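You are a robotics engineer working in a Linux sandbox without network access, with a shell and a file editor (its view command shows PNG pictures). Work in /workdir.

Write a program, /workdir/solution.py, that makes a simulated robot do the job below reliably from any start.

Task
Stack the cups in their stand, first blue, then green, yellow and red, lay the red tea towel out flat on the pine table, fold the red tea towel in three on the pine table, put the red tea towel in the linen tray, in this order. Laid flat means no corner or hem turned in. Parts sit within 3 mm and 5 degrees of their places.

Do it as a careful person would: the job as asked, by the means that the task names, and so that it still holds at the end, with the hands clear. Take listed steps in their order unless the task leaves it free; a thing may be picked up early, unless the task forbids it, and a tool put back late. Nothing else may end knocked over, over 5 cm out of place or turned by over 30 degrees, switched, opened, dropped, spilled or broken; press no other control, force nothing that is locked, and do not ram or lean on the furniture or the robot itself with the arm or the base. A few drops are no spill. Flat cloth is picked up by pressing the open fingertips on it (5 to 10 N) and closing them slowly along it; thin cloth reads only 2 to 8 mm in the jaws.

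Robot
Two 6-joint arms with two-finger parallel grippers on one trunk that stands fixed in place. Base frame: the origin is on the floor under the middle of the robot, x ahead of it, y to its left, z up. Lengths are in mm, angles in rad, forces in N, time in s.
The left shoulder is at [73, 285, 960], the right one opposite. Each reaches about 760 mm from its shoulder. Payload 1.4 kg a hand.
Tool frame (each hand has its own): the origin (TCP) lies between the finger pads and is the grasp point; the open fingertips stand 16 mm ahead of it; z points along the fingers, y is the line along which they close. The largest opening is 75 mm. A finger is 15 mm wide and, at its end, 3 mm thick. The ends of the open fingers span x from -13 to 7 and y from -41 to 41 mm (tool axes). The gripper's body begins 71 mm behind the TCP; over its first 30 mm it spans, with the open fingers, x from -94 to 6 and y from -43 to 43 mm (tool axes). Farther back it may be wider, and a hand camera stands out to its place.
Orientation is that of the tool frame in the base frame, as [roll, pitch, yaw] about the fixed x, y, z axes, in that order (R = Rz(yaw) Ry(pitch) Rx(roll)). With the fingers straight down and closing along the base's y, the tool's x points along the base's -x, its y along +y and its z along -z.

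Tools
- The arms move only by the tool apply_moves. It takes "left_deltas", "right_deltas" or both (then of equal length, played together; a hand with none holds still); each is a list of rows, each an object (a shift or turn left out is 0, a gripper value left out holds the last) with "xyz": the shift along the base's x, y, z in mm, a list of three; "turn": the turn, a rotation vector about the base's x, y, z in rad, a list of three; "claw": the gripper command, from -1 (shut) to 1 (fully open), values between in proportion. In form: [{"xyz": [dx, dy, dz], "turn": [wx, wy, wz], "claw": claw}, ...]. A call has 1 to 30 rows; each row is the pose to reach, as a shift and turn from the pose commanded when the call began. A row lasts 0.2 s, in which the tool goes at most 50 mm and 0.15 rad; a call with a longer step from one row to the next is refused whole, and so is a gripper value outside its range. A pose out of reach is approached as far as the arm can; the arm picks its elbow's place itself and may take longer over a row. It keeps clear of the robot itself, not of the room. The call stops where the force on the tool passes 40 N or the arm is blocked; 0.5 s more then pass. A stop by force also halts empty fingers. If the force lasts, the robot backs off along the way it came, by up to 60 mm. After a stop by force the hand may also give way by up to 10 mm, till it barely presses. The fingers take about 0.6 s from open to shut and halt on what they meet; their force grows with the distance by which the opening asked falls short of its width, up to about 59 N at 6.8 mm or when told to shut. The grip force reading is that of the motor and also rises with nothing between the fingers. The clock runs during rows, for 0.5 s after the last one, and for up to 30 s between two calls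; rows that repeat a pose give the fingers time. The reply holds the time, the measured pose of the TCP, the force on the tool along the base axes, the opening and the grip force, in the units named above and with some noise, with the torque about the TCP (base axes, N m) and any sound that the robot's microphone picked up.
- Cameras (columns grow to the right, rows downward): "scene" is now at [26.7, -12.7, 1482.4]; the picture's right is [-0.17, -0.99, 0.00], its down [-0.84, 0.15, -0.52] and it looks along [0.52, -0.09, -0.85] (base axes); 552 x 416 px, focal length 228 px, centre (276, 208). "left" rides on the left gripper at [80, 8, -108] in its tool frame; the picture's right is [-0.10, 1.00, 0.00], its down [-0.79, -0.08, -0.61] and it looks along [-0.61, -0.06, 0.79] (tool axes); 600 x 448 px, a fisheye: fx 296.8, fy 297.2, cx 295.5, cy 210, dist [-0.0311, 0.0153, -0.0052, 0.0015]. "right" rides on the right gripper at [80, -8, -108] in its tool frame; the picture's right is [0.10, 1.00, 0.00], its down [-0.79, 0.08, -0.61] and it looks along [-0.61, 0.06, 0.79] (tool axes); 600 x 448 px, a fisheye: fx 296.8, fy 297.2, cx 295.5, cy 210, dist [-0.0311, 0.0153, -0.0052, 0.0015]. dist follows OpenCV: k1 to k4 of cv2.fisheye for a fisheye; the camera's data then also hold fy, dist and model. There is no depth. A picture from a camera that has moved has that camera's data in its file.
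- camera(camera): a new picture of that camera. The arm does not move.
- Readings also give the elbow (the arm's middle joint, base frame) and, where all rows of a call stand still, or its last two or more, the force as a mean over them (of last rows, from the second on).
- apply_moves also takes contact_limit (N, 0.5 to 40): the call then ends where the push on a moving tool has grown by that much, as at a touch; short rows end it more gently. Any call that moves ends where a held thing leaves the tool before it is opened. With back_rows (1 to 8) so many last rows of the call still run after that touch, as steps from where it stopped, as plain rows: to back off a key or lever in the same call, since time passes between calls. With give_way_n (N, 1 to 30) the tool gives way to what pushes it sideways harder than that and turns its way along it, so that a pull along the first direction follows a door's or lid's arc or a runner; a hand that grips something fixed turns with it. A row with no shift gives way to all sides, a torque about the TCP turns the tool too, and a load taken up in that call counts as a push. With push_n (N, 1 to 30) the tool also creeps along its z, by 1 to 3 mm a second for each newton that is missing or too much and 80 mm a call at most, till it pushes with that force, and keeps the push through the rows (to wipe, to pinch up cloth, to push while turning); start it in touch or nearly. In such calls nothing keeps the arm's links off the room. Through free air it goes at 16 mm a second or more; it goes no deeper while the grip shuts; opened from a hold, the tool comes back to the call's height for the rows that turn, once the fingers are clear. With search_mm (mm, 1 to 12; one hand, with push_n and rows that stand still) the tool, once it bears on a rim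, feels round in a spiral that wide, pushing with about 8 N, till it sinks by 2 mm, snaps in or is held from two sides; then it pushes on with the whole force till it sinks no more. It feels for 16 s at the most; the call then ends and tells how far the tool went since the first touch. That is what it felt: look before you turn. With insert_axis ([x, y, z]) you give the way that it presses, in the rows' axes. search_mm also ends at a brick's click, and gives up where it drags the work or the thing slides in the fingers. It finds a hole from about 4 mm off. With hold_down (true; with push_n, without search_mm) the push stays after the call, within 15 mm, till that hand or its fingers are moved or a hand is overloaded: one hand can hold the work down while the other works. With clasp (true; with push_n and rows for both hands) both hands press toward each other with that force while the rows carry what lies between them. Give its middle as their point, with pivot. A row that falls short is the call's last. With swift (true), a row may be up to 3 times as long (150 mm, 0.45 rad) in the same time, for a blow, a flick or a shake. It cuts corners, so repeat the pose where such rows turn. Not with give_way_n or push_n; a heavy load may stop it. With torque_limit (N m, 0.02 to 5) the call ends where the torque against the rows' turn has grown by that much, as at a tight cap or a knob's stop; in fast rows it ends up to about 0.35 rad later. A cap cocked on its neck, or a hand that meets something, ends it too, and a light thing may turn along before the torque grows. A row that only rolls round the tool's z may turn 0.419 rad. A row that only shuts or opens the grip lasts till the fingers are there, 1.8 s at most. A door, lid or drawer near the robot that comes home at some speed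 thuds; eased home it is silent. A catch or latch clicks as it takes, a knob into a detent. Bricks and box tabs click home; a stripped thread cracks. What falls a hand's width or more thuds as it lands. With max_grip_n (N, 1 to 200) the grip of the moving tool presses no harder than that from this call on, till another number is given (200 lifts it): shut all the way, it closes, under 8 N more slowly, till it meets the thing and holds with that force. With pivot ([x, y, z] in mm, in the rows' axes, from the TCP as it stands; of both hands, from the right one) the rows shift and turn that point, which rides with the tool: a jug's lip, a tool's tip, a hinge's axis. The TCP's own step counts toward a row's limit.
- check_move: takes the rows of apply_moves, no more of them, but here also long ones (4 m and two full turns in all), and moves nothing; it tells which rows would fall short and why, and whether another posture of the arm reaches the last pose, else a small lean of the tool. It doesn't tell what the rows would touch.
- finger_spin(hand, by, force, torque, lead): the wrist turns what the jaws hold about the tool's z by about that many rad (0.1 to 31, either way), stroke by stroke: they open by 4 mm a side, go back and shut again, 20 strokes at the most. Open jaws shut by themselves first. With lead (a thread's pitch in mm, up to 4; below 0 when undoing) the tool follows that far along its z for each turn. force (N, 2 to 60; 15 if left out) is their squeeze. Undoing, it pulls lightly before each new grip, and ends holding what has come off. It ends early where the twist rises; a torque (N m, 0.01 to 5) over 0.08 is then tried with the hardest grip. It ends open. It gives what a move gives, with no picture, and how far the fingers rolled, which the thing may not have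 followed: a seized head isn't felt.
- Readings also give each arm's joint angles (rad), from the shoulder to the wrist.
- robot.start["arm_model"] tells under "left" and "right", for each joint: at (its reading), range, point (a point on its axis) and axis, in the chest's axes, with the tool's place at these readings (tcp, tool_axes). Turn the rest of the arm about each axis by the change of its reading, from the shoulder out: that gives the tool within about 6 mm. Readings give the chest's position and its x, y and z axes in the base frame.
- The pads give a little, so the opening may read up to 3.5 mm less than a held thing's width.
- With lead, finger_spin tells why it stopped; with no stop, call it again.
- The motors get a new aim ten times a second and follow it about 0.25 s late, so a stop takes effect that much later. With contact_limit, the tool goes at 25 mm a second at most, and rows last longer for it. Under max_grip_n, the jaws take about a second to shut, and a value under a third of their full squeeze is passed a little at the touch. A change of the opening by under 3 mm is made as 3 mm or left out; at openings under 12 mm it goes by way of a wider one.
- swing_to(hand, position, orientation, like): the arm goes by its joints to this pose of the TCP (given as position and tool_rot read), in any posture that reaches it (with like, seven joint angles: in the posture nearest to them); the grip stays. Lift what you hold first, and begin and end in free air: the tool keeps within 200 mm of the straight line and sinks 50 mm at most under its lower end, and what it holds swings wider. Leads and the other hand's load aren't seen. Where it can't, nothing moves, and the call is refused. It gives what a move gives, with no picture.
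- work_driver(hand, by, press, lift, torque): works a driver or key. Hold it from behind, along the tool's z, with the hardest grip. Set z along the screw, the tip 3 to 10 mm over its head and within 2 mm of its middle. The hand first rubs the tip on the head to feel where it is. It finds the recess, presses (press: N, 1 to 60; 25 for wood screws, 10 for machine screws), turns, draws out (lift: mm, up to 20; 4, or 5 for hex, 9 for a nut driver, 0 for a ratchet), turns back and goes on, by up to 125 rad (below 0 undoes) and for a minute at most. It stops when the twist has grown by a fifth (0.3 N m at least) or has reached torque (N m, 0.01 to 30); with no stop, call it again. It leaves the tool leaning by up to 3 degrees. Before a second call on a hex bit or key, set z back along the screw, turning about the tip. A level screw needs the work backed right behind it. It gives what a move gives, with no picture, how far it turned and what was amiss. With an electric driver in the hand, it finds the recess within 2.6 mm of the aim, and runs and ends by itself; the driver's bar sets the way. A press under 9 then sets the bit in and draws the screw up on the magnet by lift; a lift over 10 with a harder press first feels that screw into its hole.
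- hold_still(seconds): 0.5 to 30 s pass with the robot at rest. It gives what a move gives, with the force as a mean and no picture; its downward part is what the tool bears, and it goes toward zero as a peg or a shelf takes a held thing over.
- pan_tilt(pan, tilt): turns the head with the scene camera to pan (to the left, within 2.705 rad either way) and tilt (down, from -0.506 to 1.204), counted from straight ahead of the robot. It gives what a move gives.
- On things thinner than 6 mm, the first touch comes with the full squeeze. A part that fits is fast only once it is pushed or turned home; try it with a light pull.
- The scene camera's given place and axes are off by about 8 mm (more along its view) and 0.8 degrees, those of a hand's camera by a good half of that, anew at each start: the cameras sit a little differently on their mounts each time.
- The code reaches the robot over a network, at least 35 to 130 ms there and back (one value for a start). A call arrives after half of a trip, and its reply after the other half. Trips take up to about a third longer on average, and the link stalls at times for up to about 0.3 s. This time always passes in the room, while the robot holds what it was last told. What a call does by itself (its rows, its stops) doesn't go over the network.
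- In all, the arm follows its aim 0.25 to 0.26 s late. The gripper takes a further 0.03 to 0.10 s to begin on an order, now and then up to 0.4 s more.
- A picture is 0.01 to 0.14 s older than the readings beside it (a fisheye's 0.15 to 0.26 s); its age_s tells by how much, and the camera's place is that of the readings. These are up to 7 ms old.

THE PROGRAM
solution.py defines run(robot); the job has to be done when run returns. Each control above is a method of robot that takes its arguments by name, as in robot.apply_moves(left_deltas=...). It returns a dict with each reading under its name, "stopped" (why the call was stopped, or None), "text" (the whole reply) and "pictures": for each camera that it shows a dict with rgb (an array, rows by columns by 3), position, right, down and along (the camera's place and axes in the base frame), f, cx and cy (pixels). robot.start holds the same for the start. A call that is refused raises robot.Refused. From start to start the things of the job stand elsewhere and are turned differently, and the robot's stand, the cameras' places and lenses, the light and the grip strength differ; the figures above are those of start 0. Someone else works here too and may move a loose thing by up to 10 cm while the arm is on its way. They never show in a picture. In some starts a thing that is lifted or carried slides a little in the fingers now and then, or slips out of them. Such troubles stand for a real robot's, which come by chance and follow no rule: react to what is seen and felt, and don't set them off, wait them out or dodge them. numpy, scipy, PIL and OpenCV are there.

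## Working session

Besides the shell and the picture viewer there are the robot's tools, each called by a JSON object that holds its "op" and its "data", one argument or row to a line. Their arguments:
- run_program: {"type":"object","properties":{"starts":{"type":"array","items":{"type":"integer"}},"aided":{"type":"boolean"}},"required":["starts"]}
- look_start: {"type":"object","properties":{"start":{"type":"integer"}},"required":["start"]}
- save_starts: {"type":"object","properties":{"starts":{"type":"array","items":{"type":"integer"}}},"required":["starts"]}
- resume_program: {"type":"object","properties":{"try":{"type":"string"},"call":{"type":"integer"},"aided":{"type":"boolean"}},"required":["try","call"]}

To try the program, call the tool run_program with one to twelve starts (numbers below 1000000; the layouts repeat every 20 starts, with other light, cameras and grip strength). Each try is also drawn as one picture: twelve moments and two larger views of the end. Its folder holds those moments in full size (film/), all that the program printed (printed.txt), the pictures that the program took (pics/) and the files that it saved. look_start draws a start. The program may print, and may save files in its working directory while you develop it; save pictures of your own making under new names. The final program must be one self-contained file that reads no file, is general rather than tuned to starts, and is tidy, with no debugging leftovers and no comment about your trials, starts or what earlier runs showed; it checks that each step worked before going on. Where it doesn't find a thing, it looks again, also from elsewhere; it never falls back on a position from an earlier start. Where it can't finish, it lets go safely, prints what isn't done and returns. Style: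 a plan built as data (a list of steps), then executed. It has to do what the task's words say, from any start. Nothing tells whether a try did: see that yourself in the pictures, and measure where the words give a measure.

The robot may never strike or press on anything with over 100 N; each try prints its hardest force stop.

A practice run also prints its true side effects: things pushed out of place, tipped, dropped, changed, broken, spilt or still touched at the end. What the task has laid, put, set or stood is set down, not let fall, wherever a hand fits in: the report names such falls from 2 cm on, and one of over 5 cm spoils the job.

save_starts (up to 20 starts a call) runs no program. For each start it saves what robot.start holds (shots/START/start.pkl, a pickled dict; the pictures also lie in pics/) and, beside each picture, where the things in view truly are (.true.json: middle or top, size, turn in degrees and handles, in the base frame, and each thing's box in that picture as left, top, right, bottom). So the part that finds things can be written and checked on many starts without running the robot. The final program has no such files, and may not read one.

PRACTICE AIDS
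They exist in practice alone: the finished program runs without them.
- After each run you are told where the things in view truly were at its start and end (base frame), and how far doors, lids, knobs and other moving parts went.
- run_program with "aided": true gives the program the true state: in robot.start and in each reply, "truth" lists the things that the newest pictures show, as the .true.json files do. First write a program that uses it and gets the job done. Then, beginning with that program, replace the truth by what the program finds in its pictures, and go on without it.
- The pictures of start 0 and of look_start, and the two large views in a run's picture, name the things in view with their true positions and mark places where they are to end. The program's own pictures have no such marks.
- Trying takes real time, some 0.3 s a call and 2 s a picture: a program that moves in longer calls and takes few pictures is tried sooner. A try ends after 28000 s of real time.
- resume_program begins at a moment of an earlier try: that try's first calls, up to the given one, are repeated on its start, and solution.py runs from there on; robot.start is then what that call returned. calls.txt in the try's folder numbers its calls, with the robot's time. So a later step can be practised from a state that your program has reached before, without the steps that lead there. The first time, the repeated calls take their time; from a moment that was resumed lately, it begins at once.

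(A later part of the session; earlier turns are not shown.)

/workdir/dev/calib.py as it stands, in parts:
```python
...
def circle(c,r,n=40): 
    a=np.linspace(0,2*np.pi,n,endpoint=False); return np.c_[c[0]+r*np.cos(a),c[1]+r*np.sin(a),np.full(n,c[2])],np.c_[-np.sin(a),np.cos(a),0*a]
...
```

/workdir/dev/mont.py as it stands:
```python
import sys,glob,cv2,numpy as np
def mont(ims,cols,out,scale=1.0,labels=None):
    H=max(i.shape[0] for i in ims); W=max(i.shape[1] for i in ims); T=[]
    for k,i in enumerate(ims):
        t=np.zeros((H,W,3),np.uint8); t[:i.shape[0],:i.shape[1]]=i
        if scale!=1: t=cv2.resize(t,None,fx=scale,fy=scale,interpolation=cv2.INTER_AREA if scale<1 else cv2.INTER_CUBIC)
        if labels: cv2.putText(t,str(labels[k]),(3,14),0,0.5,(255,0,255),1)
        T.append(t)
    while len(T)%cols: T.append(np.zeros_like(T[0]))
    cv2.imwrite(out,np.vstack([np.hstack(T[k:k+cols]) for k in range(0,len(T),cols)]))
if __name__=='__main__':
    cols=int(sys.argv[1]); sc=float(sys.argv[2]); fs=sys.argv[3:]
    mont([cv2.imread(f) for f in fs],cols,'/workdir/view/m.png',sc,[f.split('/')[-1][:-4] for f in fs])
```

View /workdir/view/m.png

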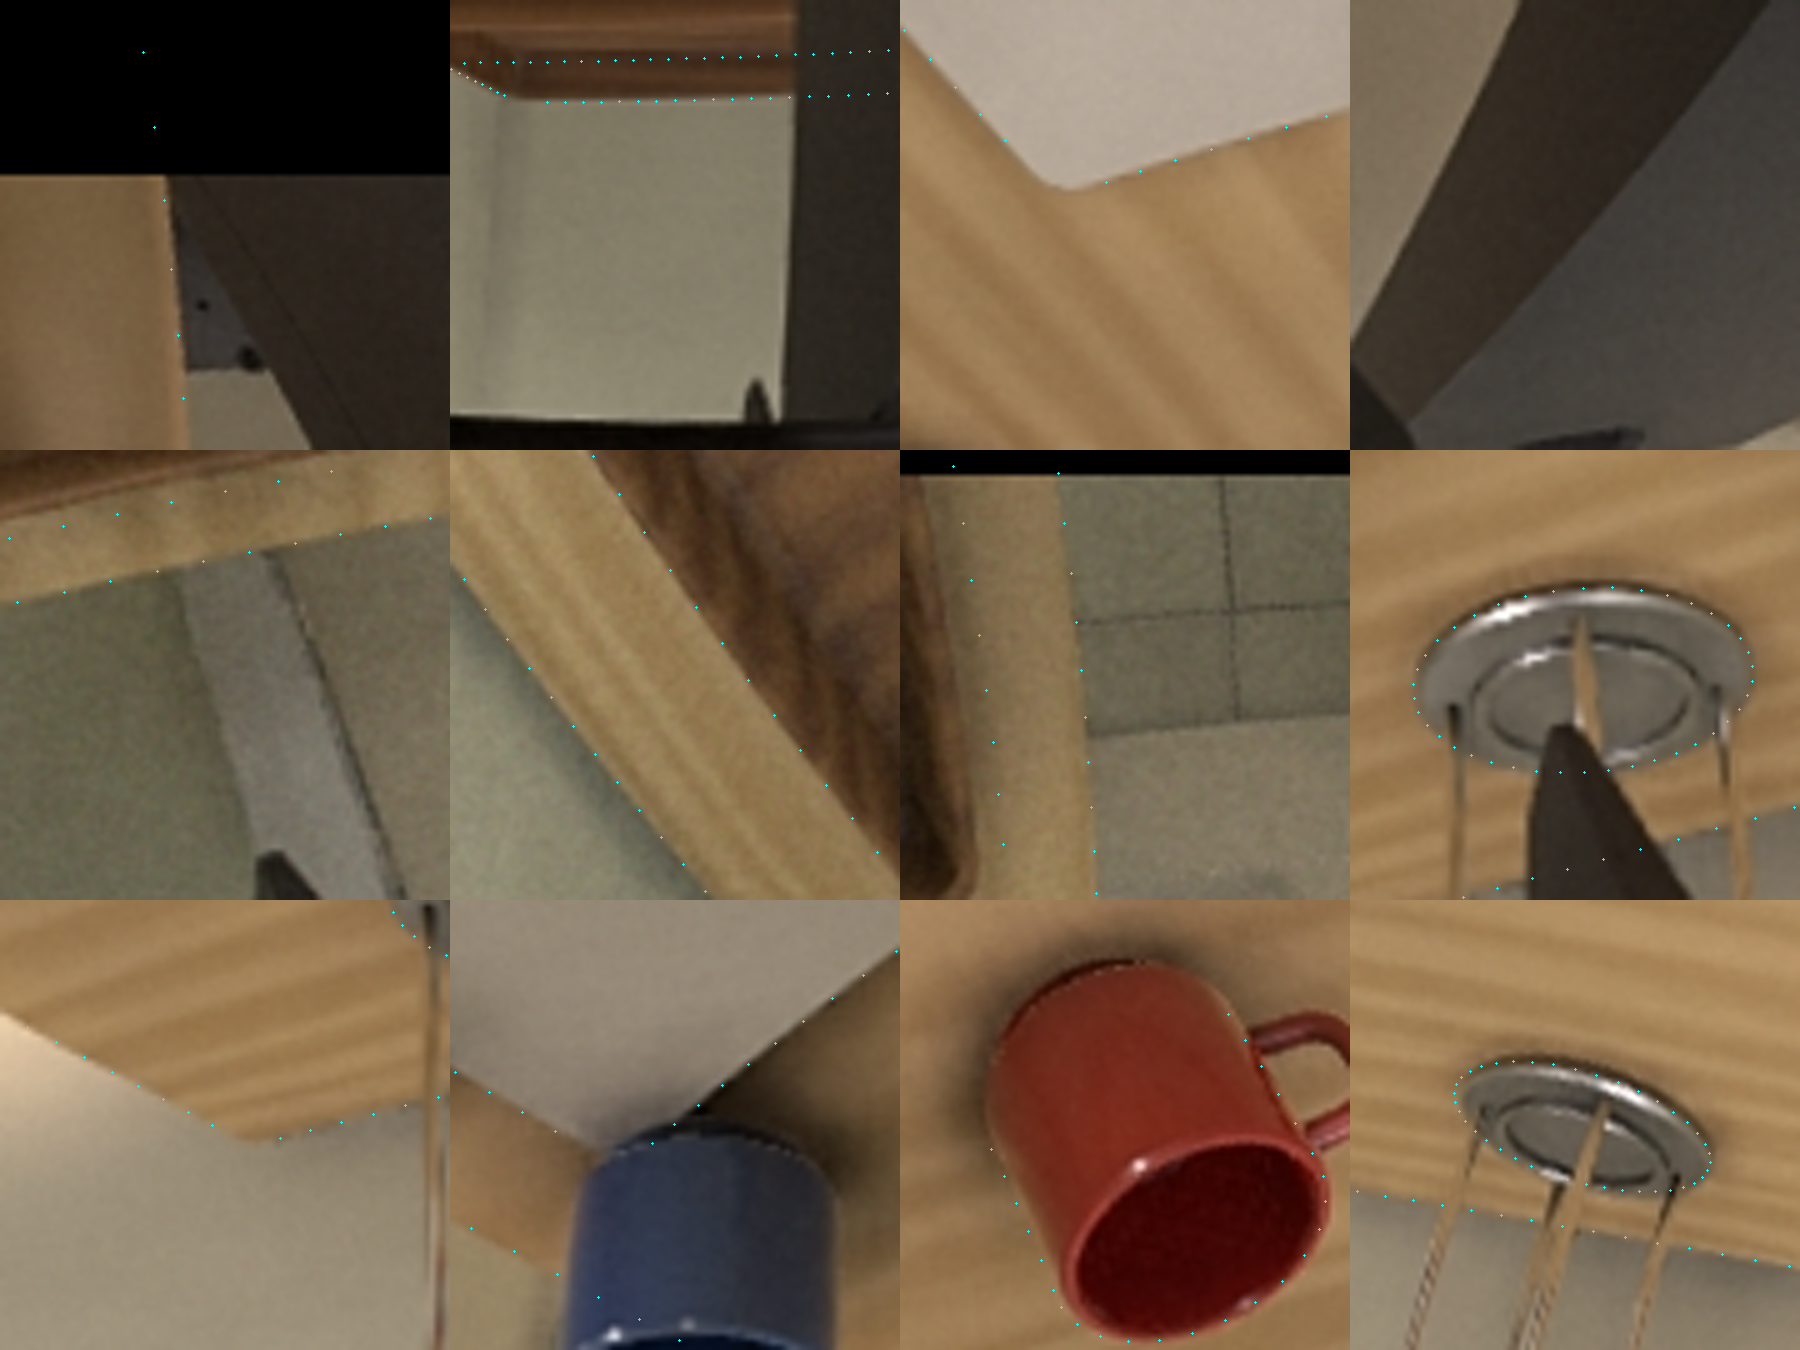

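```bash
mkdir -p /workdir/src && cd /workdir && cat > src/a_geometry.py <<'EOF'
"""Stack four cups in their stand, then spread, fold and put away a tea towel.

Lengths are in mm and angles in rad. "World" poses are the robot's readings corrected by a
calibration that the program makes against the table at the start of the job.
"""
from dataclasses import dataclass, field

import cv2
import numpy as np
from scipy import ndimage
from scipy.optimize import least_squares
from scipy.spatial.transform import Rotation

HANDS = ("left", "right")
UP = np.array([0.0, 0.0, 1.0])
deg = np.radians


class Failure(Exception):
    """A step could not be done."""


# ---------------------------------------------------------------- geometry

def rot(vector):
    return cv2.Rodrigues(np.asarray(vector, float))[0]


def rot_z(angle):
    return rot([0.0, 0.0, angle])


def turn_of(matrix):
    return Rotation.from_matrix(matrix).as_rotvec()


def wrap(angle):
    return (angle + np.pi) % (2 * np.pi) - np.pi


def unit(vector):
    vector = np.asarray(vector, float)
    return vector / (np.linalg.norm(vector, axis=-1, keepdims=True) + 1e-12)


def length(vector):
    return np.linalg.norm(vector, axis=-1)


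def heading(angle):
    return np.array([np.cos(angle), np.sin(angle), 0.0])


def bearing(vector):
    return float(np.arctan2(vector[1], vector[0]))


def at_height(point, z):
    return np.array([point[0], point[1], z], float)


def tool(yaw, lean=0.0):
    """Tool axes with the fingers down, swung by lean towards the heading yaw (camera behind)."""
    return rot_z(yaw) @ rot([0.0, -lean, 0.0]) @ np.diag([-1.0, 1.0, -1.0])


def between(a, b, share):
    """The pose that lies the given share of the way from pose a to pose b."""
    return a[0] + share * (b[0] - a[0]), rot(share * turn_of(b[1] @ a[1].T)) @ a[1]


# ---------------------------------------------------------------- arm kinematics

SHOULDER = {"left": np.array([60.0, 300.0, 960.0]), "right": np.array([60.0, -300.0, 960.0])}
SHOULDER_OUT, UPPER_ARM, FOREARM, FOREARM_BEND = 20.0, 264.0, 252.2, 0.2402
WRIST, HAND_ALONG, HAND_ACROSS = 73.9, 166.4, 44.0
JOINT_LOW = np.array([-2.58, -1.536, 0.42, -1.536, -1.536, -2.059])
JOINT_HIGH = np.array([2.58, 2.059, 3.054, 1.536, 1.536, 2.059])
JOINT_FRICTION = np.array([0.004, 0.012, 0.012, 0.010, 0.007, 0.006])


def chain(hand, q):
    """Points on the six joint axes, those axes, and the tool's position and axes."""
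    out, side = heading(q[0]), heading(q[0] + np.pi / 2)

    def link(angle):
        return np.sin(angle) * out + np.cos(angle) * UP

    pitch = q[1] + q[2] + q[3]
    shoulder = SHOULDER[hand] + SHOULDER_OUT * out
    elbow = shoulder + UPPER_ARM * link(q[1])
    wrist = elbow + FOREARM * link(q[1] + q[2] - FOREARM_BEND)
    centre = wrist + WRIST * link(pitch)
    level = link(pitch + np.pi / 2)
    z = np.cos(q[4]) * link(pitch) + np.sin(q[4]) * side
    across = np.cos(q[4]) * side - np.sin(q[4]) * link(pitch)
    x = np.cos(q[5]) * level + np.sin(q[5]) * across
    y = np.cos(q[5]) * across - np.sin(q[5]) * level
    points = np.array([SHOULDER[hand], shoulder, elbow, wrist, centre, centre])
    axes = np.array([UP, side, side, side, -level, z])
    return points, axes, centre + HAND_ALONG * z + HAND_ACROSS * x, np.array([x, y, z]).T


def forward(hand, q):
    return chain(hand, q)[2:]


def jacobian(hand, q):
    points, axes, position, _ = chain(hand, q)
    return np.vstack([np.cross(axes, position - points).T, axes.T])


def inverse(hand, position, axes):
    """Joint angles for a tool pose; past the arm's reach the elbow angle runs out of range."""
    centre = position - HAND_ALONG * axes[:, 2] - HAND_ACROSS * axes[:, 0] - SHOULDER[hand]
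    yaw = bearing(centre)
    x, _, z = (rot_z(-yaw) @ axes).T
    pitch = np.arctan2(z[0], z[2]) % (2 * np.pi)
    out = np.hypot(centre[0], centre[1]) - SHOULDER_OUT - WRIST * np.sin(pitch)
    up = centre[2] - WRIST * np.cos(pitch)
    cosine = (out ** 2 + up ** 2 - UPPER_ARM ** 2 - FOREARM ** 2) / (2 * UPPER_ARM * FOREARM)
    bend = np.arccos(np.clip(cosine, -1, 1))
    lift = np.arctan2(out, up) - np.arctan2(FOREARM * np.sin(bend), UPPER_ARM + FOREARM * np.cos(bend))
    level = np.array([np.cos(pitch), 0.0, -np.sin(pitch)])
    swing = np.arcsin(np.clip(z[1], -1, 1))
    across = np.array([-z[1] * np.sin(pitch), np.cos(swing), -z[1] * np.cos(pitch)])
    elbow = bend + FOREARM_BEND
    return np.array([yaw, lift, elbow - max(cosine - 1, 0), pitch - lift - elbow, swing,
                     np.arctan2(x @ across, x @ level)])


def joint_margin(q):
    return float(min((q - JOINT_LOW).min(), (JOINT_HIGH - q).min()))
EOF
cat > src/b_view.py <<'EOF'


# ---------------------------------------------------------------- pictures

WOOD_CHROMA = np.array([0.215, 0.375])
FINGER_TIP = np.array([3.5, 38.7, 16.0])


def sample(image, pixels, outside=0.0):
    """Bilinear samples of an image at pixel positions of any shape."""
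    flat = np.nan_to_num(np.asarray(pixels, np.float32), nan=-9.0).reshape(-1, 2)
    padded = np.resize(flat, (-(-len(flat) // 1024), 1024, 2))
    values = cv2.remap(image, np.clip(padded, -9, 3000), None, cv2.INTER_LINEAR,
                       borderValue=(outside,) * 4)
    return values.reshape(-1, *image.shape[2:])[:len(flat)].reshape(pixels.shape[:-1] + image.shape[2:])


def blur(image, sigma):
    return cv2.GaussianBlur(image, (0, 0), sigma)


def ramp(values, low, high):
    return np.clip((values - low) / (high - low), 0, 1).astype(np.float32)


class View:
    """One picture, with the pose of its camera in the world."""

    def __init__(self, name, picture, q=None, opening=75.0):
        self.name, self.picture, self.q, self.opening = name, picture, q, opening
        self.fisheye = picture.get("model") == "fisheye"
        self.focal = np.array([picture["f"], picture.get("fy", picture["f"])], float)
        self.centre = np.array([picture["cx"], picture["cy"]], float)
        u, _, vt = np.linalg.svd(np.array([picture[k] for k in ("right", "down", "along")], float).T)
        self.given = np.array(picture["position"], float), u @ vt
        self.position, self.axes = self.given
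        self.rgb = np.asarray(picture["rgb"])
        logs = np.log(blur(self.rgb.astype(np.float32), 0.6) + 8)
        self.light = logs.mean(2)
        self.raw_chroma = np.dstack([logs[..., 0] - logs[..., 1], logs[..., 1] - logs[..., 2]])
        self.chroma = self.raw_chroma
        self.clear = np.ones(self.light.shape, np.float32)
        if self.fisheye:
            self.clear[length(self.pixel_grid() - self.centre) > 1.045 * self.focal[0]] = 0

    def pixel_grid(self):
        return np.dstack(np.meshgrid(*map(np.arange, self.light.shape[::-1]))).astype(np.float32)

    def bent(self, angle):
        square, k = angle * angle, self.picture["dist"]
        return angle * (1 + square * (k[0] + square * (k[1] + square * (k[2] + square * k[3]))))

    def project(self, points):
        local = (np.asarray(points, float) - self.position) @ self.axes
        if not self.fisheye:
            return self.centre + self.focal * local[..., :2] / np.maximum(local[..., 2:], 1.0)
        radius = length(local[..., :2])[..., None] + 1e-9
        return self.centre + self.focal * self.bent(np.arctan2(radius, local[..., 2:])) * local[..., :2] / radius

    def rays(self, pixels):
        flat = (np.asarray(pixels, float) - self.centre) / self.focal
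        depth = np.ones(flat.shape[:-1] + (1,))
        if self.fisheye:
            radius = length(flat)[..., None] + 1e-9
            angle = radius.copy()
            for _ in range(4):
                angle += radius - self.bent(angle)
            flat, depth = flat / radius * np.sin(angle), np.cos(angle)
        return unit(np.concatenate([flat, depth], -1)) @ self.axes.T

    def on_plane(self, pixels, z):
        rays = self.rays(pixels)
        return self.position + rays * (z - self.position[2]) / np.minimum(rays[..., 2:], -1e-3)

    def look(self, image, points, outside=0.0):
        return sample(image, self.project(points), outside)

    def sees(self, points):
        return self.look(self.clear, points) > 0.99

    def features(self):
        return np.dstack([0.7 * self.light, 1.5 * self.chroma])

    def normals(self, points, outward):
        """Pixels of outline points and the outline's unit normals there, pointing outward.

        outward holds two world vectors for each point: the tangent, and a way out of the shape."""
        pixels = self.project(points)
        tangent = unit(self.project(points + outward[:, 0]) - pixels)
        normal = np.c_[-tangent[:, 1], tangent[:, 0]]
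        away = ((self.project(points + outward[:, 1]) - pixels) * normal).sum(1)
        return pixels, normal * np.where(away < 0, -1, 1)[:, None]

    def mask_gripper(self, position, axes):
        """Marks the pixels that this camera's own hand covers."""
        for part in gripper_parts(self.opening)[:3]:
            edges = (part[:, None, None] + np.linspace(0, 1, 5)[:, None] * (part[None, :, None] - part[:, None, None]))
            pixels = self.project(position + edges.reshape(-1, 3) @ axes.T)
            covered = np.zeros(self.light.shape, np.uint8)
            cv2.fillConvexPoly(covered, cv2.convexHull(np.round(pixels).astype(np.int32)), 1)
            self.clear[cv2.dilate(covered, np.ones((7, 7), np.uint8)) > 0] = 0


def gripper_parts(opening):
    """Corner points of the two fingers and of the palm, in tool axes."""
    finger = np.array([[4, 0, 16], [4, 3, 16], [-9, 0, 16], [-9, 3, 16], [-2, 22, -36], [-4, 33, -62],
                       [-4, 0, -62], [-80, 0, -62], [-80, 25, -62]], float) + [0, opening / 2, 0]
    palm = np.array([[x, y, z] for x in (6, -94) for y in (-43, 43) for z in (-62, -101)], float)
    return finger, finger * [1, -1, 1], palm


def strongest_step(profiles, offsets, sharpness=0.3):
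    """Where each sampled profile of edge strength peaks, and how strongly."""
    index = (profiles * np.exp(-sharpness * (offsets / offsets[-1]) ** 2)).argmax(1)
    inside = (index > 0) & (index < len(offsets) - 1)
    return offsets[index], profiles[np.arange(len(index)), index] * inside


def finger_tip_pixels(views):
    """Pixels of the open fingertips, from pictures with differing backgrounds; None if unclear."""
    view = views[0]
    light = np.max([np.log(blur(v.rgb.astype(np.float32), 0.7).max(2) + 8) for v in views], 0)
    position, axes = forward(view.name, view.q)
    shifts = np.dstack(np.meshgrid(*[np.arange(-14, 14.1, 0.5)] * 2)).reshape(-1, 1, 2)
    found = []
    for side in (1, -1):
        outline = np.array([[-9, -1.2, 0], [0, -1.2, 0], [0, 1.2, 0], [-2, 7.5, -17]]) * [1, side, 1]
        tip = FINGER_TIP * [1, side, 1]
        corners = view.project(position + (tip + outline) @ axes.T)
        points, normals = [], []
        for a, b, count in zip(corners, corners[1:], (10, 8, 10)):
            points += [a + (b - a) * t for t in np.linspace(0.15, 0.85, count)]
            normals += [unit([b[1] - a[1], a[0] - b[0]]) * side] * count
        points, normals = np.array(points) + shifts, 1.5 * np.array(normals)
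        score = np.clip(sample(light, points + normals) - sample(light, points - normals), -0.2, 1.5).mean(1)
        if score.max() < 0.15:
            return None
        found.append(view.project(position + axes @ tip) + shifts[score.argmax(), 0])
    return np.array(found)
EOF
cat > dev/load.py <<'EOF'
import glob,sys
sys.path.insert(0,'/workdir/dev')
for _f in sorted(glob.glob('/workdir/src/*.py')): exec(compile(open(_f).read(),_f,'exec'))
import pickle,json,time
from mont import mont
np.set_printoptions(precision=2,suppress=True,linewidth=200)
def read_pose(r,h): return np.array(r[h+'_position'],float),Rotation.from_euler('xyz',r[h+'_tool_rot']).as_matrix()
def dots(im,px,col=(255,255,0),s=1,o=(0,0),r=1):
    for u in (np.asarray(px).reshape(-1,2)-o+.5)*s-.5:
        if np.all(np.abs(u)<5000): cv2.circle(im,tuple(np.round(u*8).astype(int)),int(r*8),col,-1,cv2.LINE_AA,3)
def crop(v,c,w,s):
    x,y=np.clip(np.round(c),0,[599,447]).astype(int); im=cv2.copyMakeBorder(v.rgb[...,::-1],w,w+60,w,w+60,0)[y:y+2*w,x:x+2*w]
    return cv2.resize(im,None,fx=s,fy=s,interpolation=cv2.INTER_CUBIC),(x-w,y-w)
EOF
cat > /tmp/t.py <<'EOF'
exec(open('/workdir/dev/load.py').read())
ims=[]
for h in HANDS:
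    D=[]
    for i in range(60):
        s=pickle.load(open(f'shots/{i}/start.pkl','rb')); p,R=read_pose(s,h); v=View(h,s['pictures'][h],inverse(h,p,R))
        assert np.allclose(forward(h,v.q)[0],p) and np.allclose(forward(h,v.q)[1],R)
        t=finger_tip_pixels([v])
        if t is None: print('none',i); continue
        nom=v.project(p+(FINGER_TIP*[[1,1,1],[1,-1,1]])@R.T); D.append((t-nom).ravel())
        if i<4:
            for k in range(2):
                im,o=crop(v,t[k],22,5); dots(im,t[k],s=5,o=o,r=2); ims.append(im)
    D=np.array(D); print(h,np.median(D,0),D.std(0),'sep',np.median(D[:,0]-D[:,2]),np.std(D[:,0]-D[:,2]),np.std(D[:,1]-D[:,3]))
    v.mask_gripper(p,R); im=v.rgb[...,::-1].copy(); im[v.clear==0,1]+=60; cv2.imwrite(f'view/{h}.png',im)
mont(ims,8,'view/a.png')
a=cv2.imread('view/a.png'); b=np.hstack([cv2.imread(f'view/{h}.png') for h in HANDS]); mont([a,b],1,'view/m.png')
EOF
python3 /tmp/t.py
```

```text
left [ 1.   -3.   -1.75 -3.  ] [6.2  5.44 6.3  5.6 ] sep 2.2500000000000853 6.356886030125139 1.679016742686683
right [ 2.  -2.5 -0.5 -2. ] [5.56 5.29 5.98 5.54] sep 2.749999999999943 5.781021391876437 1.6922002442579644
```

View /workdir/view/m.png

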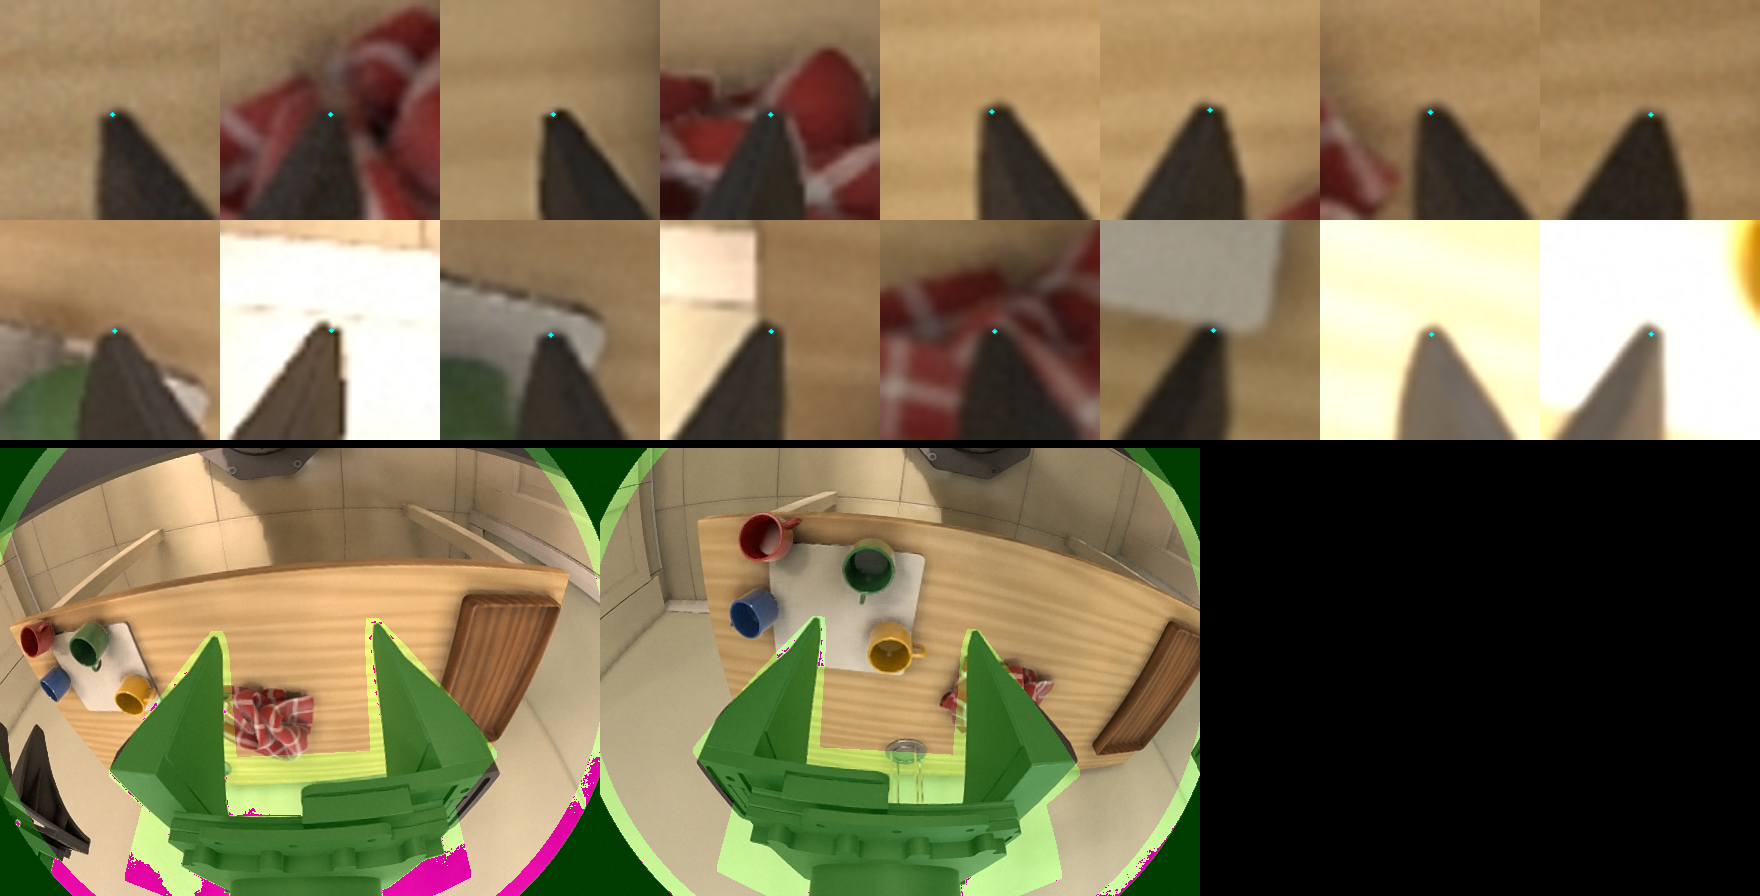

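```bash
cd /workdir && sed -i 's/FINGER_TIP = np.array(\[3.5, 38.7, 16.0\])/FINGER_TIP = np.array([5.0, 39.3, 16.0])/' src/b_view.py && cat > src/c_calibration.py <<'EOF'


# ---------------------------------------------------------------- table and calibration

TABLE_Z, TABLE_HALF, TABLE_SLAB = 740.0, np.array([244.5, 505.0]), 30.0


@dataclass
class Slab:
    """A rectangle lying level: the table, the draining board or the tray."""
    centre: np.ndarray
    yaw: float
    half: np.ndarray
    top: float

    def local(self, points):
        return ((np.asarray(points, float) - at_height(self.centre, 0)) @ rot_z(self.yaw))[..., :2]

    def world(self, points, z=None):
        points = np.asarray(points, float)
        flat = np.concatenate([points, np.zeros(points.shape[:-1] + (1,))], -1)
        return flat @ rot_z(self.yaw).T + at_height(self.centre, self.top if z is None else z)

    def outside(self, points):
        """Signed level distance of points from the rim; negative within it."""
        over = np.abs(self.local(points)) - self.half
        return length(np.maximum(over, 0)) + np.minimum(over.max(-1), 0)

    def rim(self, step, trim=10.0):
        """Local points along the four sides, and the outward direction at each."""
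        points, outward = [], []
        for axis in (0, 1):
            along = np.arange(trim - self.half[1 - axis], self.half[1 - axis] - trim, step)
            for sign in (1, -1):
                normal = np.eye(2)[axis] * sign
                points.append(normal * self.half + along[:, None] * np.eye(2)[1 - axis])
                outward.append(np.tile(normal, (len(along), 1)))
        return np.vstack(points), np.vstack(outward)

    def grid(self, step, inset=0.0):
        spans = [np.arange(inset - h, h - inset + 0.01, step) for h in self.half]
        return self.world(np.stack(np.meshgrid(*spans, indexing="ij"), -1))


def best_rectangle(view, image, centre, span, half, z, yaws, step=4.0):
    """The rectangle of the given size whose rim shows the strongest steps in the image."""
    size = np.round(np.asarray(half) / step).astype(int)
    best = (-np.inf, None)
    for yaw in yaws:
        area = Slab(centre, yaw, np.asarray(span, float), z)
        grid = area.grid(step)
        plan = view.look(image, grid)
        seen = ndimage.minimum_filter(view.look(view.clear, grid), 3)
        score = 0
        for axis in (0, 1):
            steps = np.minimum(length(np.gradient(plan, axis=axis)), 0.1) * seen
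            lines = ndimage.uniform_filter1d(steps, 2 * size[1 - axis], 1 - axis, mode="constant")
            lines = ndimage.maximum_filter1d(lines, 3, axis) + lines
            score = score + np.roll(lines, size[axis], axis) + np.roll(lines, -size[axis], axis)
        inner = np.s_[size[0]:-size[0], size[1]:-size[1]]
        index = np.unravel_index(score[inner].argmax(), score[inner].shape)
        if score[inner][index] > best[0]:
            best = (score[inner][index], Slab(grid[inner][index][:2], yaw, np.asarray(half, float), z))
    return best[1]


def wood_tint(views, table):
    """How far a camera's colours are off, judged by the pine top; none if that is washed out."""
    grid = table.grid(15.0, 40.0).reshape(-1, 3)
    chroma = np.vstack([v.look(v.raw_chroma, grid[v.sees(grid)]) for v in views])
    bright = np.vstack([v.look(v.rgb, grid[v.sees(grid)]) for v in views]).max(1)
    if np.mean(bright >= 250) > 0.5:
        return np.zeros(2, np.float32)
    chroma = chroma[bright < 250]
    middle = np.median(chroma, 0)
    for radius in (0.25, 0.15):
        middle = np.median(chroma[length(chroma - middle) < max(radius, np.percentile(length(chroma - middle), 30))], 0)
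    return (middle - WOOD_CHROMA).astype(np.float32)


def table_edges(view, table, reach):
    """Points of the table's rim in this view: table-local place, height, pixel found, normal."""
    local, outward = table.rim(10.0)
    outward = np.c_[outward, np.zeros(len(local))] @ rot_z(table.yaw).T
    points = table.world(local)
    facing = ((view.position - points) * outward).sum(1) > 0
    points[facing, 2] -= TABLE_SLAB
    pixels, normals = view.normals(points, np.stack([np.cross(UP, outward), outward], 1))
    grid = table.grid(15.0, 40.0).reshape(-1, 3)
    warmth = view.raw_chroma.sum(2)
    wood = np.median(view.look(warmth, grid[view.sees(grid)])) if view.sees(grid).any() else 0.0
    offsets = np.arange(-reach, reach + 0.1, 0.25 if reach < 6 else 1.0)
    probes = pixels[:, None] + offsets[:, None] * normals[:, None]
    width = (1.0 if reach < 6 else 2.5) * normals[:, None]
    warmth = blur(np.minimum(warmth, wood + 0.1), 0.7)
    drop = sample(warmth, probes - width) - sample(warmth, probes + width)
    drop *= (sample(view.clear, probes - 3 * width) > 0.99) * (sample(view.clear, probes + 3 * width) > 0.99)
    offset, strength = strongest_step(drop, offsets)
    keep = (strength > 0.05) & view.sees(points)
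    return local[keep], points[keep, 2], (pixels + offset[:, None] * normals)[keep], normals[keep]


class Calibration:
    """Joint offsets of both arms, errors of the three camera mounts, and colour casts."""
    SPREAD = {"scene": np.r_[6.0, 6.0, 10.0, deg([0.6, 0.6, 0.6])],
              "hand": np.r_[3.0, 3.0, 6.0, deg([0.4, 0.4, 0.4])],
              "joints": deg([0.5, 0.6, 0.6, 1.2, 1.2, 3.5])}

    def __init__(self):
        self.mount = {name: np.zeros(6) for name in ("scene",) + HANDS}
        self.joints = {hand: np.zeros(6) for hand in HANDS}
        self.tint = {name: np.zeros(2, np.float32) for name in self.mount}

    def place(self, view):
        """Sets the world pose of a view's camera."""
        position, axes = view.given
        position, axes = position + axes @ self.mount[view.name][:3], axes @ rot(self.mount[view.name][3:])
        if view.name in HANDS:
            read, true = forward(view.name, view.q), self.tool_pose(view)
            turn = true[1] @ read[1].T
            position, axes = true[0] + turn @ (position - read[0]), turn @ axes
        view.position, view.axes = position, axes

    def tool_pose(self, view):
        return forward(view.name, view.q + self.joints[view.name])

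    def finish(self, view):
        self.place(view)
        view.chroma = view.raw_chroma - self.tint[view.name]
        if view.name in HANDS:
            view.mask_gripper(*self.tool_pose(view))
        return view

    def solve(self, views, table):
        """Adjusts everything, the table's place too, till all views agree on the table's rim.

        Returns the share of rim points that agree within a pixel, for each camera."""
        tips = {}
        for hand in HANDS:
            own = [v for v in views if v.name == hand]
            tips[hand] = own[0], finger_tip_pixels(own)
        spread = np.r_[self.SPREAD["scene"], np.tile(np.r_[self.SPREAD["hand"], self.SPREAD["joints"]], 2), 40, 40, 0.1]
        first = np.r_[table.centre, table.yaw]

        def apply(scaled):
            values = scaled * spread
            self.mount["scene"] = values[:6]
            for hand, part in zip(HANDS, values[6:30].reshape(2, 12)):
                self.mount[hand], self.joints[hand] = part[:6], part[6:]
            table.centre, table.yaw = first[:2] + values[30:32], first[2] + values[32]
            for view in views:
                self.place(view)

        def misses(edges):
            return [((v.project(table.world(local, 0.0) + z[:, None] * UP) - pixels) * normals).sum(1)
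                    for v, (local, z, pixels, normals) in zip(views, edges)]

        def residuals(scaled, edges, scale):
            apply(scaled)
            parts = [scaled]
            for miss in misses(edges):
                parts.append(0.5 * np.sign(miss) * np.sqrt(np.log1p((miss / scale) ** 2)))
            for view, pixels in tips.values():
                if pixels is not None:
                    position, axes = self.tool_pose(view)
                    ends = position + (FINGER_TIP * [[1, 1, 1], [1, -1, 1]]) @ axes.T
                    parts.append((view.project(ends) - pixels).ravel() / 0.5)
            return np.concatenate(parts)

        scaled = np.zeros(len(spread))
        for reach in (36, 24, 14, 8, 4, 3):
            edges = [table_edges(v, table, reach if v.fisheye else min(reach, 8)) for v in views]
            scaled = least_squares(residuals, scaled, args=(edges, max(reach / 5, 0.8)), max_nfev=12).x
            apply(scaled)
        agree = {}
        for name in self.mount:
            own = [v for v in views if v.name == name]
            self.tint[name] = wood_tint(own, table)
            miss = np.concatenate([m for v, m in zip(views, misses(edges)) if v.name == name])
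            agree[name] = np.sum(np.abs(miss) < 1.0) / max(len(miss), 60)
        for view in views:
            view.clear = View(view.name, view.picture).clear
            self.finish(view)
        return agree
EOF
cat > src/f_motion.py <<'EOF'


# ---------------------------------------------------------------- motion

ROW_SHIFT, ROW_TURN, CALL_ROWS = 48.0, 0.145, 30


def reading(reply, hand):
    return (np.array(reply[hand + "_position"], float),
            Rotation.from_euler("xyz", reply[hand + "_tool_rot"]).as_matrix())


class Arm:
    """One arm's state. Joint angles are as read; poses are in the world."""

    def __init__(self, hand, reply, calibration):
        self.hand, self.calibration = hand, calibration
        self.aim = reading(reply, hand)
        self.lag = {1: JOINT_FRICTION.copy(), -1: -JOINT_FRICTION}
        self.claw = 1.0
        self.read(reply)
        self.goal = self.q

    def read(self, reply):
        self.q = inverse(self.hand, *reading(reply, self.hand))
        self.opening = float(reply[self.hand + "_opening"])
        self.force = np.array(reply[self.hand + "_contact_force"], float)

    def pose_at(self, q):
        return forward(self.hand, q + self.calibration.joints[self.hand])

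    @property
    def pose(self):
        return self.pose_at(self.q)

    def solve(self, pose):
        return inverse(self.hand, *pose) - self.calibration.joints[self.hand]

    def reaches(self, pose, margin=0.03):
        return joint_margin(self.solve(pose)) > margin

    def line(self, poses, step):
        """Joint angles along straight lines through the poses, from where the arm was last sent."""
        track, last = [], self.pose_at(self.goal)
        for pose in poses:
            count = max(length(pose[0] - last[0]) / step, length(turn_of(pose[1] @ last[1].T)) * 250 / step)
            track += [self.solve(between(last, pose, t)) for t in np.linspace(0, 1, int(count) + 2)[1:]]
            last = pose
        return track

    def aims(self, track):
        """Joint aims that make the joints follow the track in spite of their friction."""
        aims, at, way = [], self.q.copy(), np.zeros(6)
        lead = inverse(self.hand, *self.aim) - self.q
        for q in track:
            moves = np.abs(q - at) > 0.0006
            way = np.where(moves, np.sign(q - at), way)
            at = np.where(moves, q, at)
            lead = np.where(way > 0, self.lag[1], np.where(way < 0, self.lag[-1], lead))
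            aims.append(np.clip(at + lead, JOINT_LOW - [0, 0, 0.1, 0, 0, 0] + 0.004, JOINT_HIGH - 0.004))
        return aims, way

    def learn(self, way):
        """Updates each joint's lag from where it came to rest."""
        lag = inverse(self.hand, *self.aim) - self.q
        for sign in (1, -1):
            change = np.where(way == sign, np.clip(lag - self.lag[sign], -0.015, 0.015), 0)
            self.lag[sign] = np.clip(self.lag[sign] + change, -0.06, 0.06)
            self.lag[-sign] = self.lag[-sign] + 0.5 * change
        middle = (self.lag[1] + self.lag[-1]) / 2
        half = np.clip((self.lag[1] - self.lag[-1]) / 2, 0.4 * JOINT_FRICTION, 2.2 * JOINT_FRICTION)
        self.lag = {1: middle + half, -1: middle - half}


class Rig:
    """The robot: moves in world poses and takes calibrated pictures."""

    def __init__(self, robot):
        self.robot = robot
        self.calibration = Calibration()
        self.arms = {hand: Arm(hand, robot.start, self.calibration) for hand in HANDS}
        self.stopped = None

    def read(self, reply):
        for arm in self.arms.values():
            arm.read(reply)
        self.stopped = reply["stopped"]

    def look(self, name):
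        picture = self.robot.camera(camera=name)["pictures"][name]
        arm = self.arms.get(name)
        return self.calibration.finish(View(name, picture, arm.q, arm.opening) if arm else View(name, picture))

    def send(self, aims, claws=None, **options):
        """Plays lists of joint aims, one list for each hand that moves. False if it was cut short."""
        count = max(map(len, aims.values()))
        poses = {h: [self.arms[h].aim] + [forward(h, a[min(i, len(a) - 1)]) for i in range(count)]
                 for h, a in aims.items()}
        rows = []
        for i in range(count):
            parts = max(max(length(p[i + 1][0] - p[i][0]) / ROW_SHIFT,
                            length(turn_of(p[i + 1][1] @ p[i][1].T)) / ROW_TURN) for p in poses.values())
            for share in np.linspace(0, 1, int(parts) + 2)[1:]:
                rows.append({h: (between(p[i], p[i + 1], share),
                                 claws[h][min(i, len(claws[h]) - 1)] if claws and h in claws else None)
                             for h, p in poses.items()})
        for first in range(0, len(rows), CALL_ROWS):
            if not self.call(rows[first:first + CALL_ROWS], options):
                return False
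        return True

    def call(self, rows, options):
        deltas = {}
        for hand in rows[0]:
            position, axes = self.arms[hand].aim
            deltas[hand + "_deltas"] = [
                {"xyz": (pose[0] - position).tolist(), "turn": turn_of(pose[1] @ axes.T).tolist(),
                 **({} if claw is None else {"claw": float(claw)})} for pose, claw in (row[hand] for row in rows)]
        self.read(self.robot.apply_moves(**deltas, **options))
        short = False
        for hand, (pose, claw) in rows[-1].items():
            arm = self.arms[hand]
            arm.aim, arm.claw = pose, arm.claw if claw is None else claw
            short = short or np.abs(inverse(hand, *pose) - arm.q).max() > 0.2
        if self.stopped or short:
            for hand in rows[0]:
                self.resume(self.arms[hand])
        return not (self.stopped or short)

    def resume(self, arm):
        """After a stop the robot's own aim is unknown: a swing to where the arm is sets it anew."""
        position, axes = forward(arm.hand, arm.q)
        arm.aim, arm.goal = (position, axes), arm.q
        stopped = self.stopped
        try:
            self.read(self.robot.swing_to(hand=arm.hand, position=position.tolist(),
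                                          orientation=Rotation.from_matrix(axes).as_euler("xyz").tolist()))
        except self.robot.Refused:
            pass
        self.stopped = stopped

    def follow(self, tracks, claws=None, free=True):
        """Moves along joint tracks; free tells that nothing but friction holds the hands back."""
        planned = {hand: self.arms[hand].aims(track + track[-1:]) for hand, track in tracks.items()}
        for hand, track in tracks.items():
            self.arms[hand].goal = track[-1]
        done = self.send({hand: aims for hand, (aims, _) in planned.items()}, claws)
        if done and free:
            for hand, (_, way) in planned.items():
                self.arms[hand].learn(way)
        return done

    def move(self, hand, *poses, step=28.0, claw=None, free=True):
        """Straight lines through the poses, step mm a row."""
        return self.follow({hand: self.arms[hand].line(poses, step)}, None if claw is None else {hand: [claw]}, free)

    def settle(self, hand, tolerance=1.2, tries=3):
        """Corrects what friction left between the arm and its goal."""
        arm = self.arms[hand]
        for _ in range(tries):
            (position, axes), (goal, goal_axes) = arm.pose, arm.pose_at(arm.goal)
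            if length(position - goal) < tolerance and length(turn_of(axes @ goal_axes.T)) < 0.008 * tolerance:
                return
            self.follow({hand: [arm.goal]})
EOF
cat > dev/harness.py <<'EOF'


import pickle as _pk, os as _os
class Spy:
    """dev only: records every call"""
    def __init__(s,robot):
        s._r=robot; s.start=robot.start; s.Refused=robot.Refused; s.log=[('start',{},robot.start)]; s.n=0; s.truth=robot.start.get('truth')
    def __getattr__(s,name):
        f=getattr(s._r,name)
        def call(**kw):
            s.n+=1
            r=f(**kw); s.log.append((name,kw,r))
            if r.get('truth') and r.get('pictures'): s.truth=r['truth']
            if r.get('stopped'): print('  [stopped]',s.n,r['stopped'])
            return r
        return call
    def save(s): _pk.dump(s.log,open('log.pkl','wb'))
def T(spy,name): return [t for t in spy.truth if name in t['name']]
np.set_printoptions(precision=2,suppress=True,linewidth=200)
def err(rig,h):
    a=rig.arms[h]; p,R=a.pose; g,G=a.pose_at(a.goal)
    return 'pos %s err %s rot %s F %s open %.1f'%(p.round(1),(p-g).round(1),np.degrees(turn_of(R@G.T)).round(1),a.force,a.opening)
EOF
cat > dev/build.sh <<'EOF'
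#!/bin/bash
# build.sh experiment.py : sources + harness + experiment
cd /workdir; cat src/[a-y]*.py dev/harness.py "$1" > solution.py; python3 -m py_compile solution.py && wc -l solution.py
EOF
chmod +x dev/build.sh
cat > dev/e1.py <<'EOF'
SURVEY = [((300,-330,1000),0,15),((470,-300,990),0,48),((390,-260,975),55,20),((370,-380,975),-50,15),((300,-170,975),20,0),((250,-450,980),-35,12)]
def mirrored(hand,p,yaw,lean):
    s=1 if hand=='right' else -1
    return np.array(p,float)*[1,s,1],tool(deg(yaw)*s,deg(lean))
def joint_track(a,b,n): return [a+(b-a)*t for t in np.linspace(0,1,n+1)[1:]]
def calibrate(rig):
    views=[]
    for p,yaw,lean in SURVEY:
        tr={}
        for h in HANDS:
            a=rig.arms[h]; q=a.solve(mirrored(h,p,yaw,lean)); assert joint_margin(q)>0.02,(h,p,q); tr[h]=joint_track(a.goal,q,int(np.abs(q-a.goal).max()/0.11)+2)
        rig.follow(tr)
        for h in HANDS: views.append(rig.look(h))
    rig.read(rig.robot.pan_tilt(pan=0.0,tilt=1.02))
    sc=rig.look('scene'); views.append(sc)
    table=best_rectangle(sc,sc.features(),np.array([510.,0]),(420,720),TABLE_HALF,TABLE_Z,deg(np.arange(-8,8.1,1)))
    print(table); t=time.time(); print(rig.calibration.solve(views,table),time.time()-t); print(table)
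    for k in rig.calibration.mount: print(k,rig.calibration.mount[k][:3],np.degrees(rig.calibration.mount[k][3:]),np.degrees(rig.calibration.joints.get(k,0)),rig.calibration.tint[k])
    return table,views
import time
def run(robot):
    spy=Spy(robot); rig=Rig(spy)
    try:
        table,views=calibrate(rig)
        # settle tests
        for p,yaw,lean in [((450,-250,980),10,50),((452,-252,950),10,50),((400,-200,950),10,30),((402,-200,950),10,30),((400,-198,952),10,30)]:
            rig.move('right',mirrored('right',p,yaw,lean)); print('move',err(rig,'right'))
            for k in range(3): rig.follow({'right':[rig.arms['right'].goal]}); print('   it',err(rig,'right'))
            rig.read(spy.hold_still(seconds=2)); print('   hold',err(rig,'right'),rig.arms['right'].lag)
        # views of the right gripper
        rig.move('right',(np.array([380,-130,1000.]),tool(0,deg(20))))
        rig.move('left',(np.array([330,200,1000.]),tool(deg(-45),deg(30))))
        for lp,ly,ll,ry_,rl,claw in [((330,40,1130),-90,50,0,20,1),((330,40,1130),-90,50,0,20,-1),((330,40,1130),-90,50,90,0,1),((330,40,1130),-90,50,-60,0,1)]:
            A=(np.array(lp,float),tool(deg(ly),deg(ll))); B=(np.array([340,-170,1000.]),tool(deg(ry_),deg(rl)))
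            print(rig.arms['left'].reaches(A),rig.arms['right'].reaches(B),rig.arms['left'].solve(A),rig.arms['right'].solve(B))
            rig.move('right',B,claw=claw); rig.move('left',A); rig.look('left')
        _pk.dump(rig.calibration.__dict__,open('cal.pkl','wb'))
    finally: spy.save()
EOF
dev/build.sh dev/e1.py; cat > /tmp/t.py <<'EOF'
exec(open('/workdir/dev/load.py').read()); exec(open('/workdir/dev/e1.py').read())
for p,y,l in SURVEY: print(inverse('right',*mirrored('right',p,y,l)))
for lp,ly,ll in [((330,40,1130),-90,50),((300,60,1100),-70,50),((300,40,1100),-70,60)]: print(inverse('left',np.array(lp,float),tool(deg(ly),deg(ll))))
for y,l in [(0,20),(90,0),(-60,0)]: print(inverse('right',np.array([340,-170,1000.]),tool(deg(y),deg(l))))
EOF
python3 /tmp/t.py
```

```text
680 solution.py
[-0.12 -0.19  1.9   1.17  0.03 -0.12]
[ 0.   -0.03  2.    0.33  0.    0.  ]
[ 0.08  0.13  1.7   1.09  0.27 -0.84]
[-0.25  0.12  1.7   1.11 -0.15  0.6 ]
[0.48 0.17 1.66 1.31 0.   0.13]
[-0.67 -0.14  1.94  1.13  0.01 -0.05]
[-0.54  0.11  1.24  1.24 -0.72  0.82]
[-0.62 -0.23  1.73  0.86 -0.45  0.42]
[-0.63 -0.31  1.92  0.58 -0.5   0.32]
[ 0.46  0.    1.74  1.08 -0.15  0.43]
[ 0.56  0.22  1.5   1.42  0.   -1.01]
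[0.3  0.17 1.56 1.41 0.   1.34]
```

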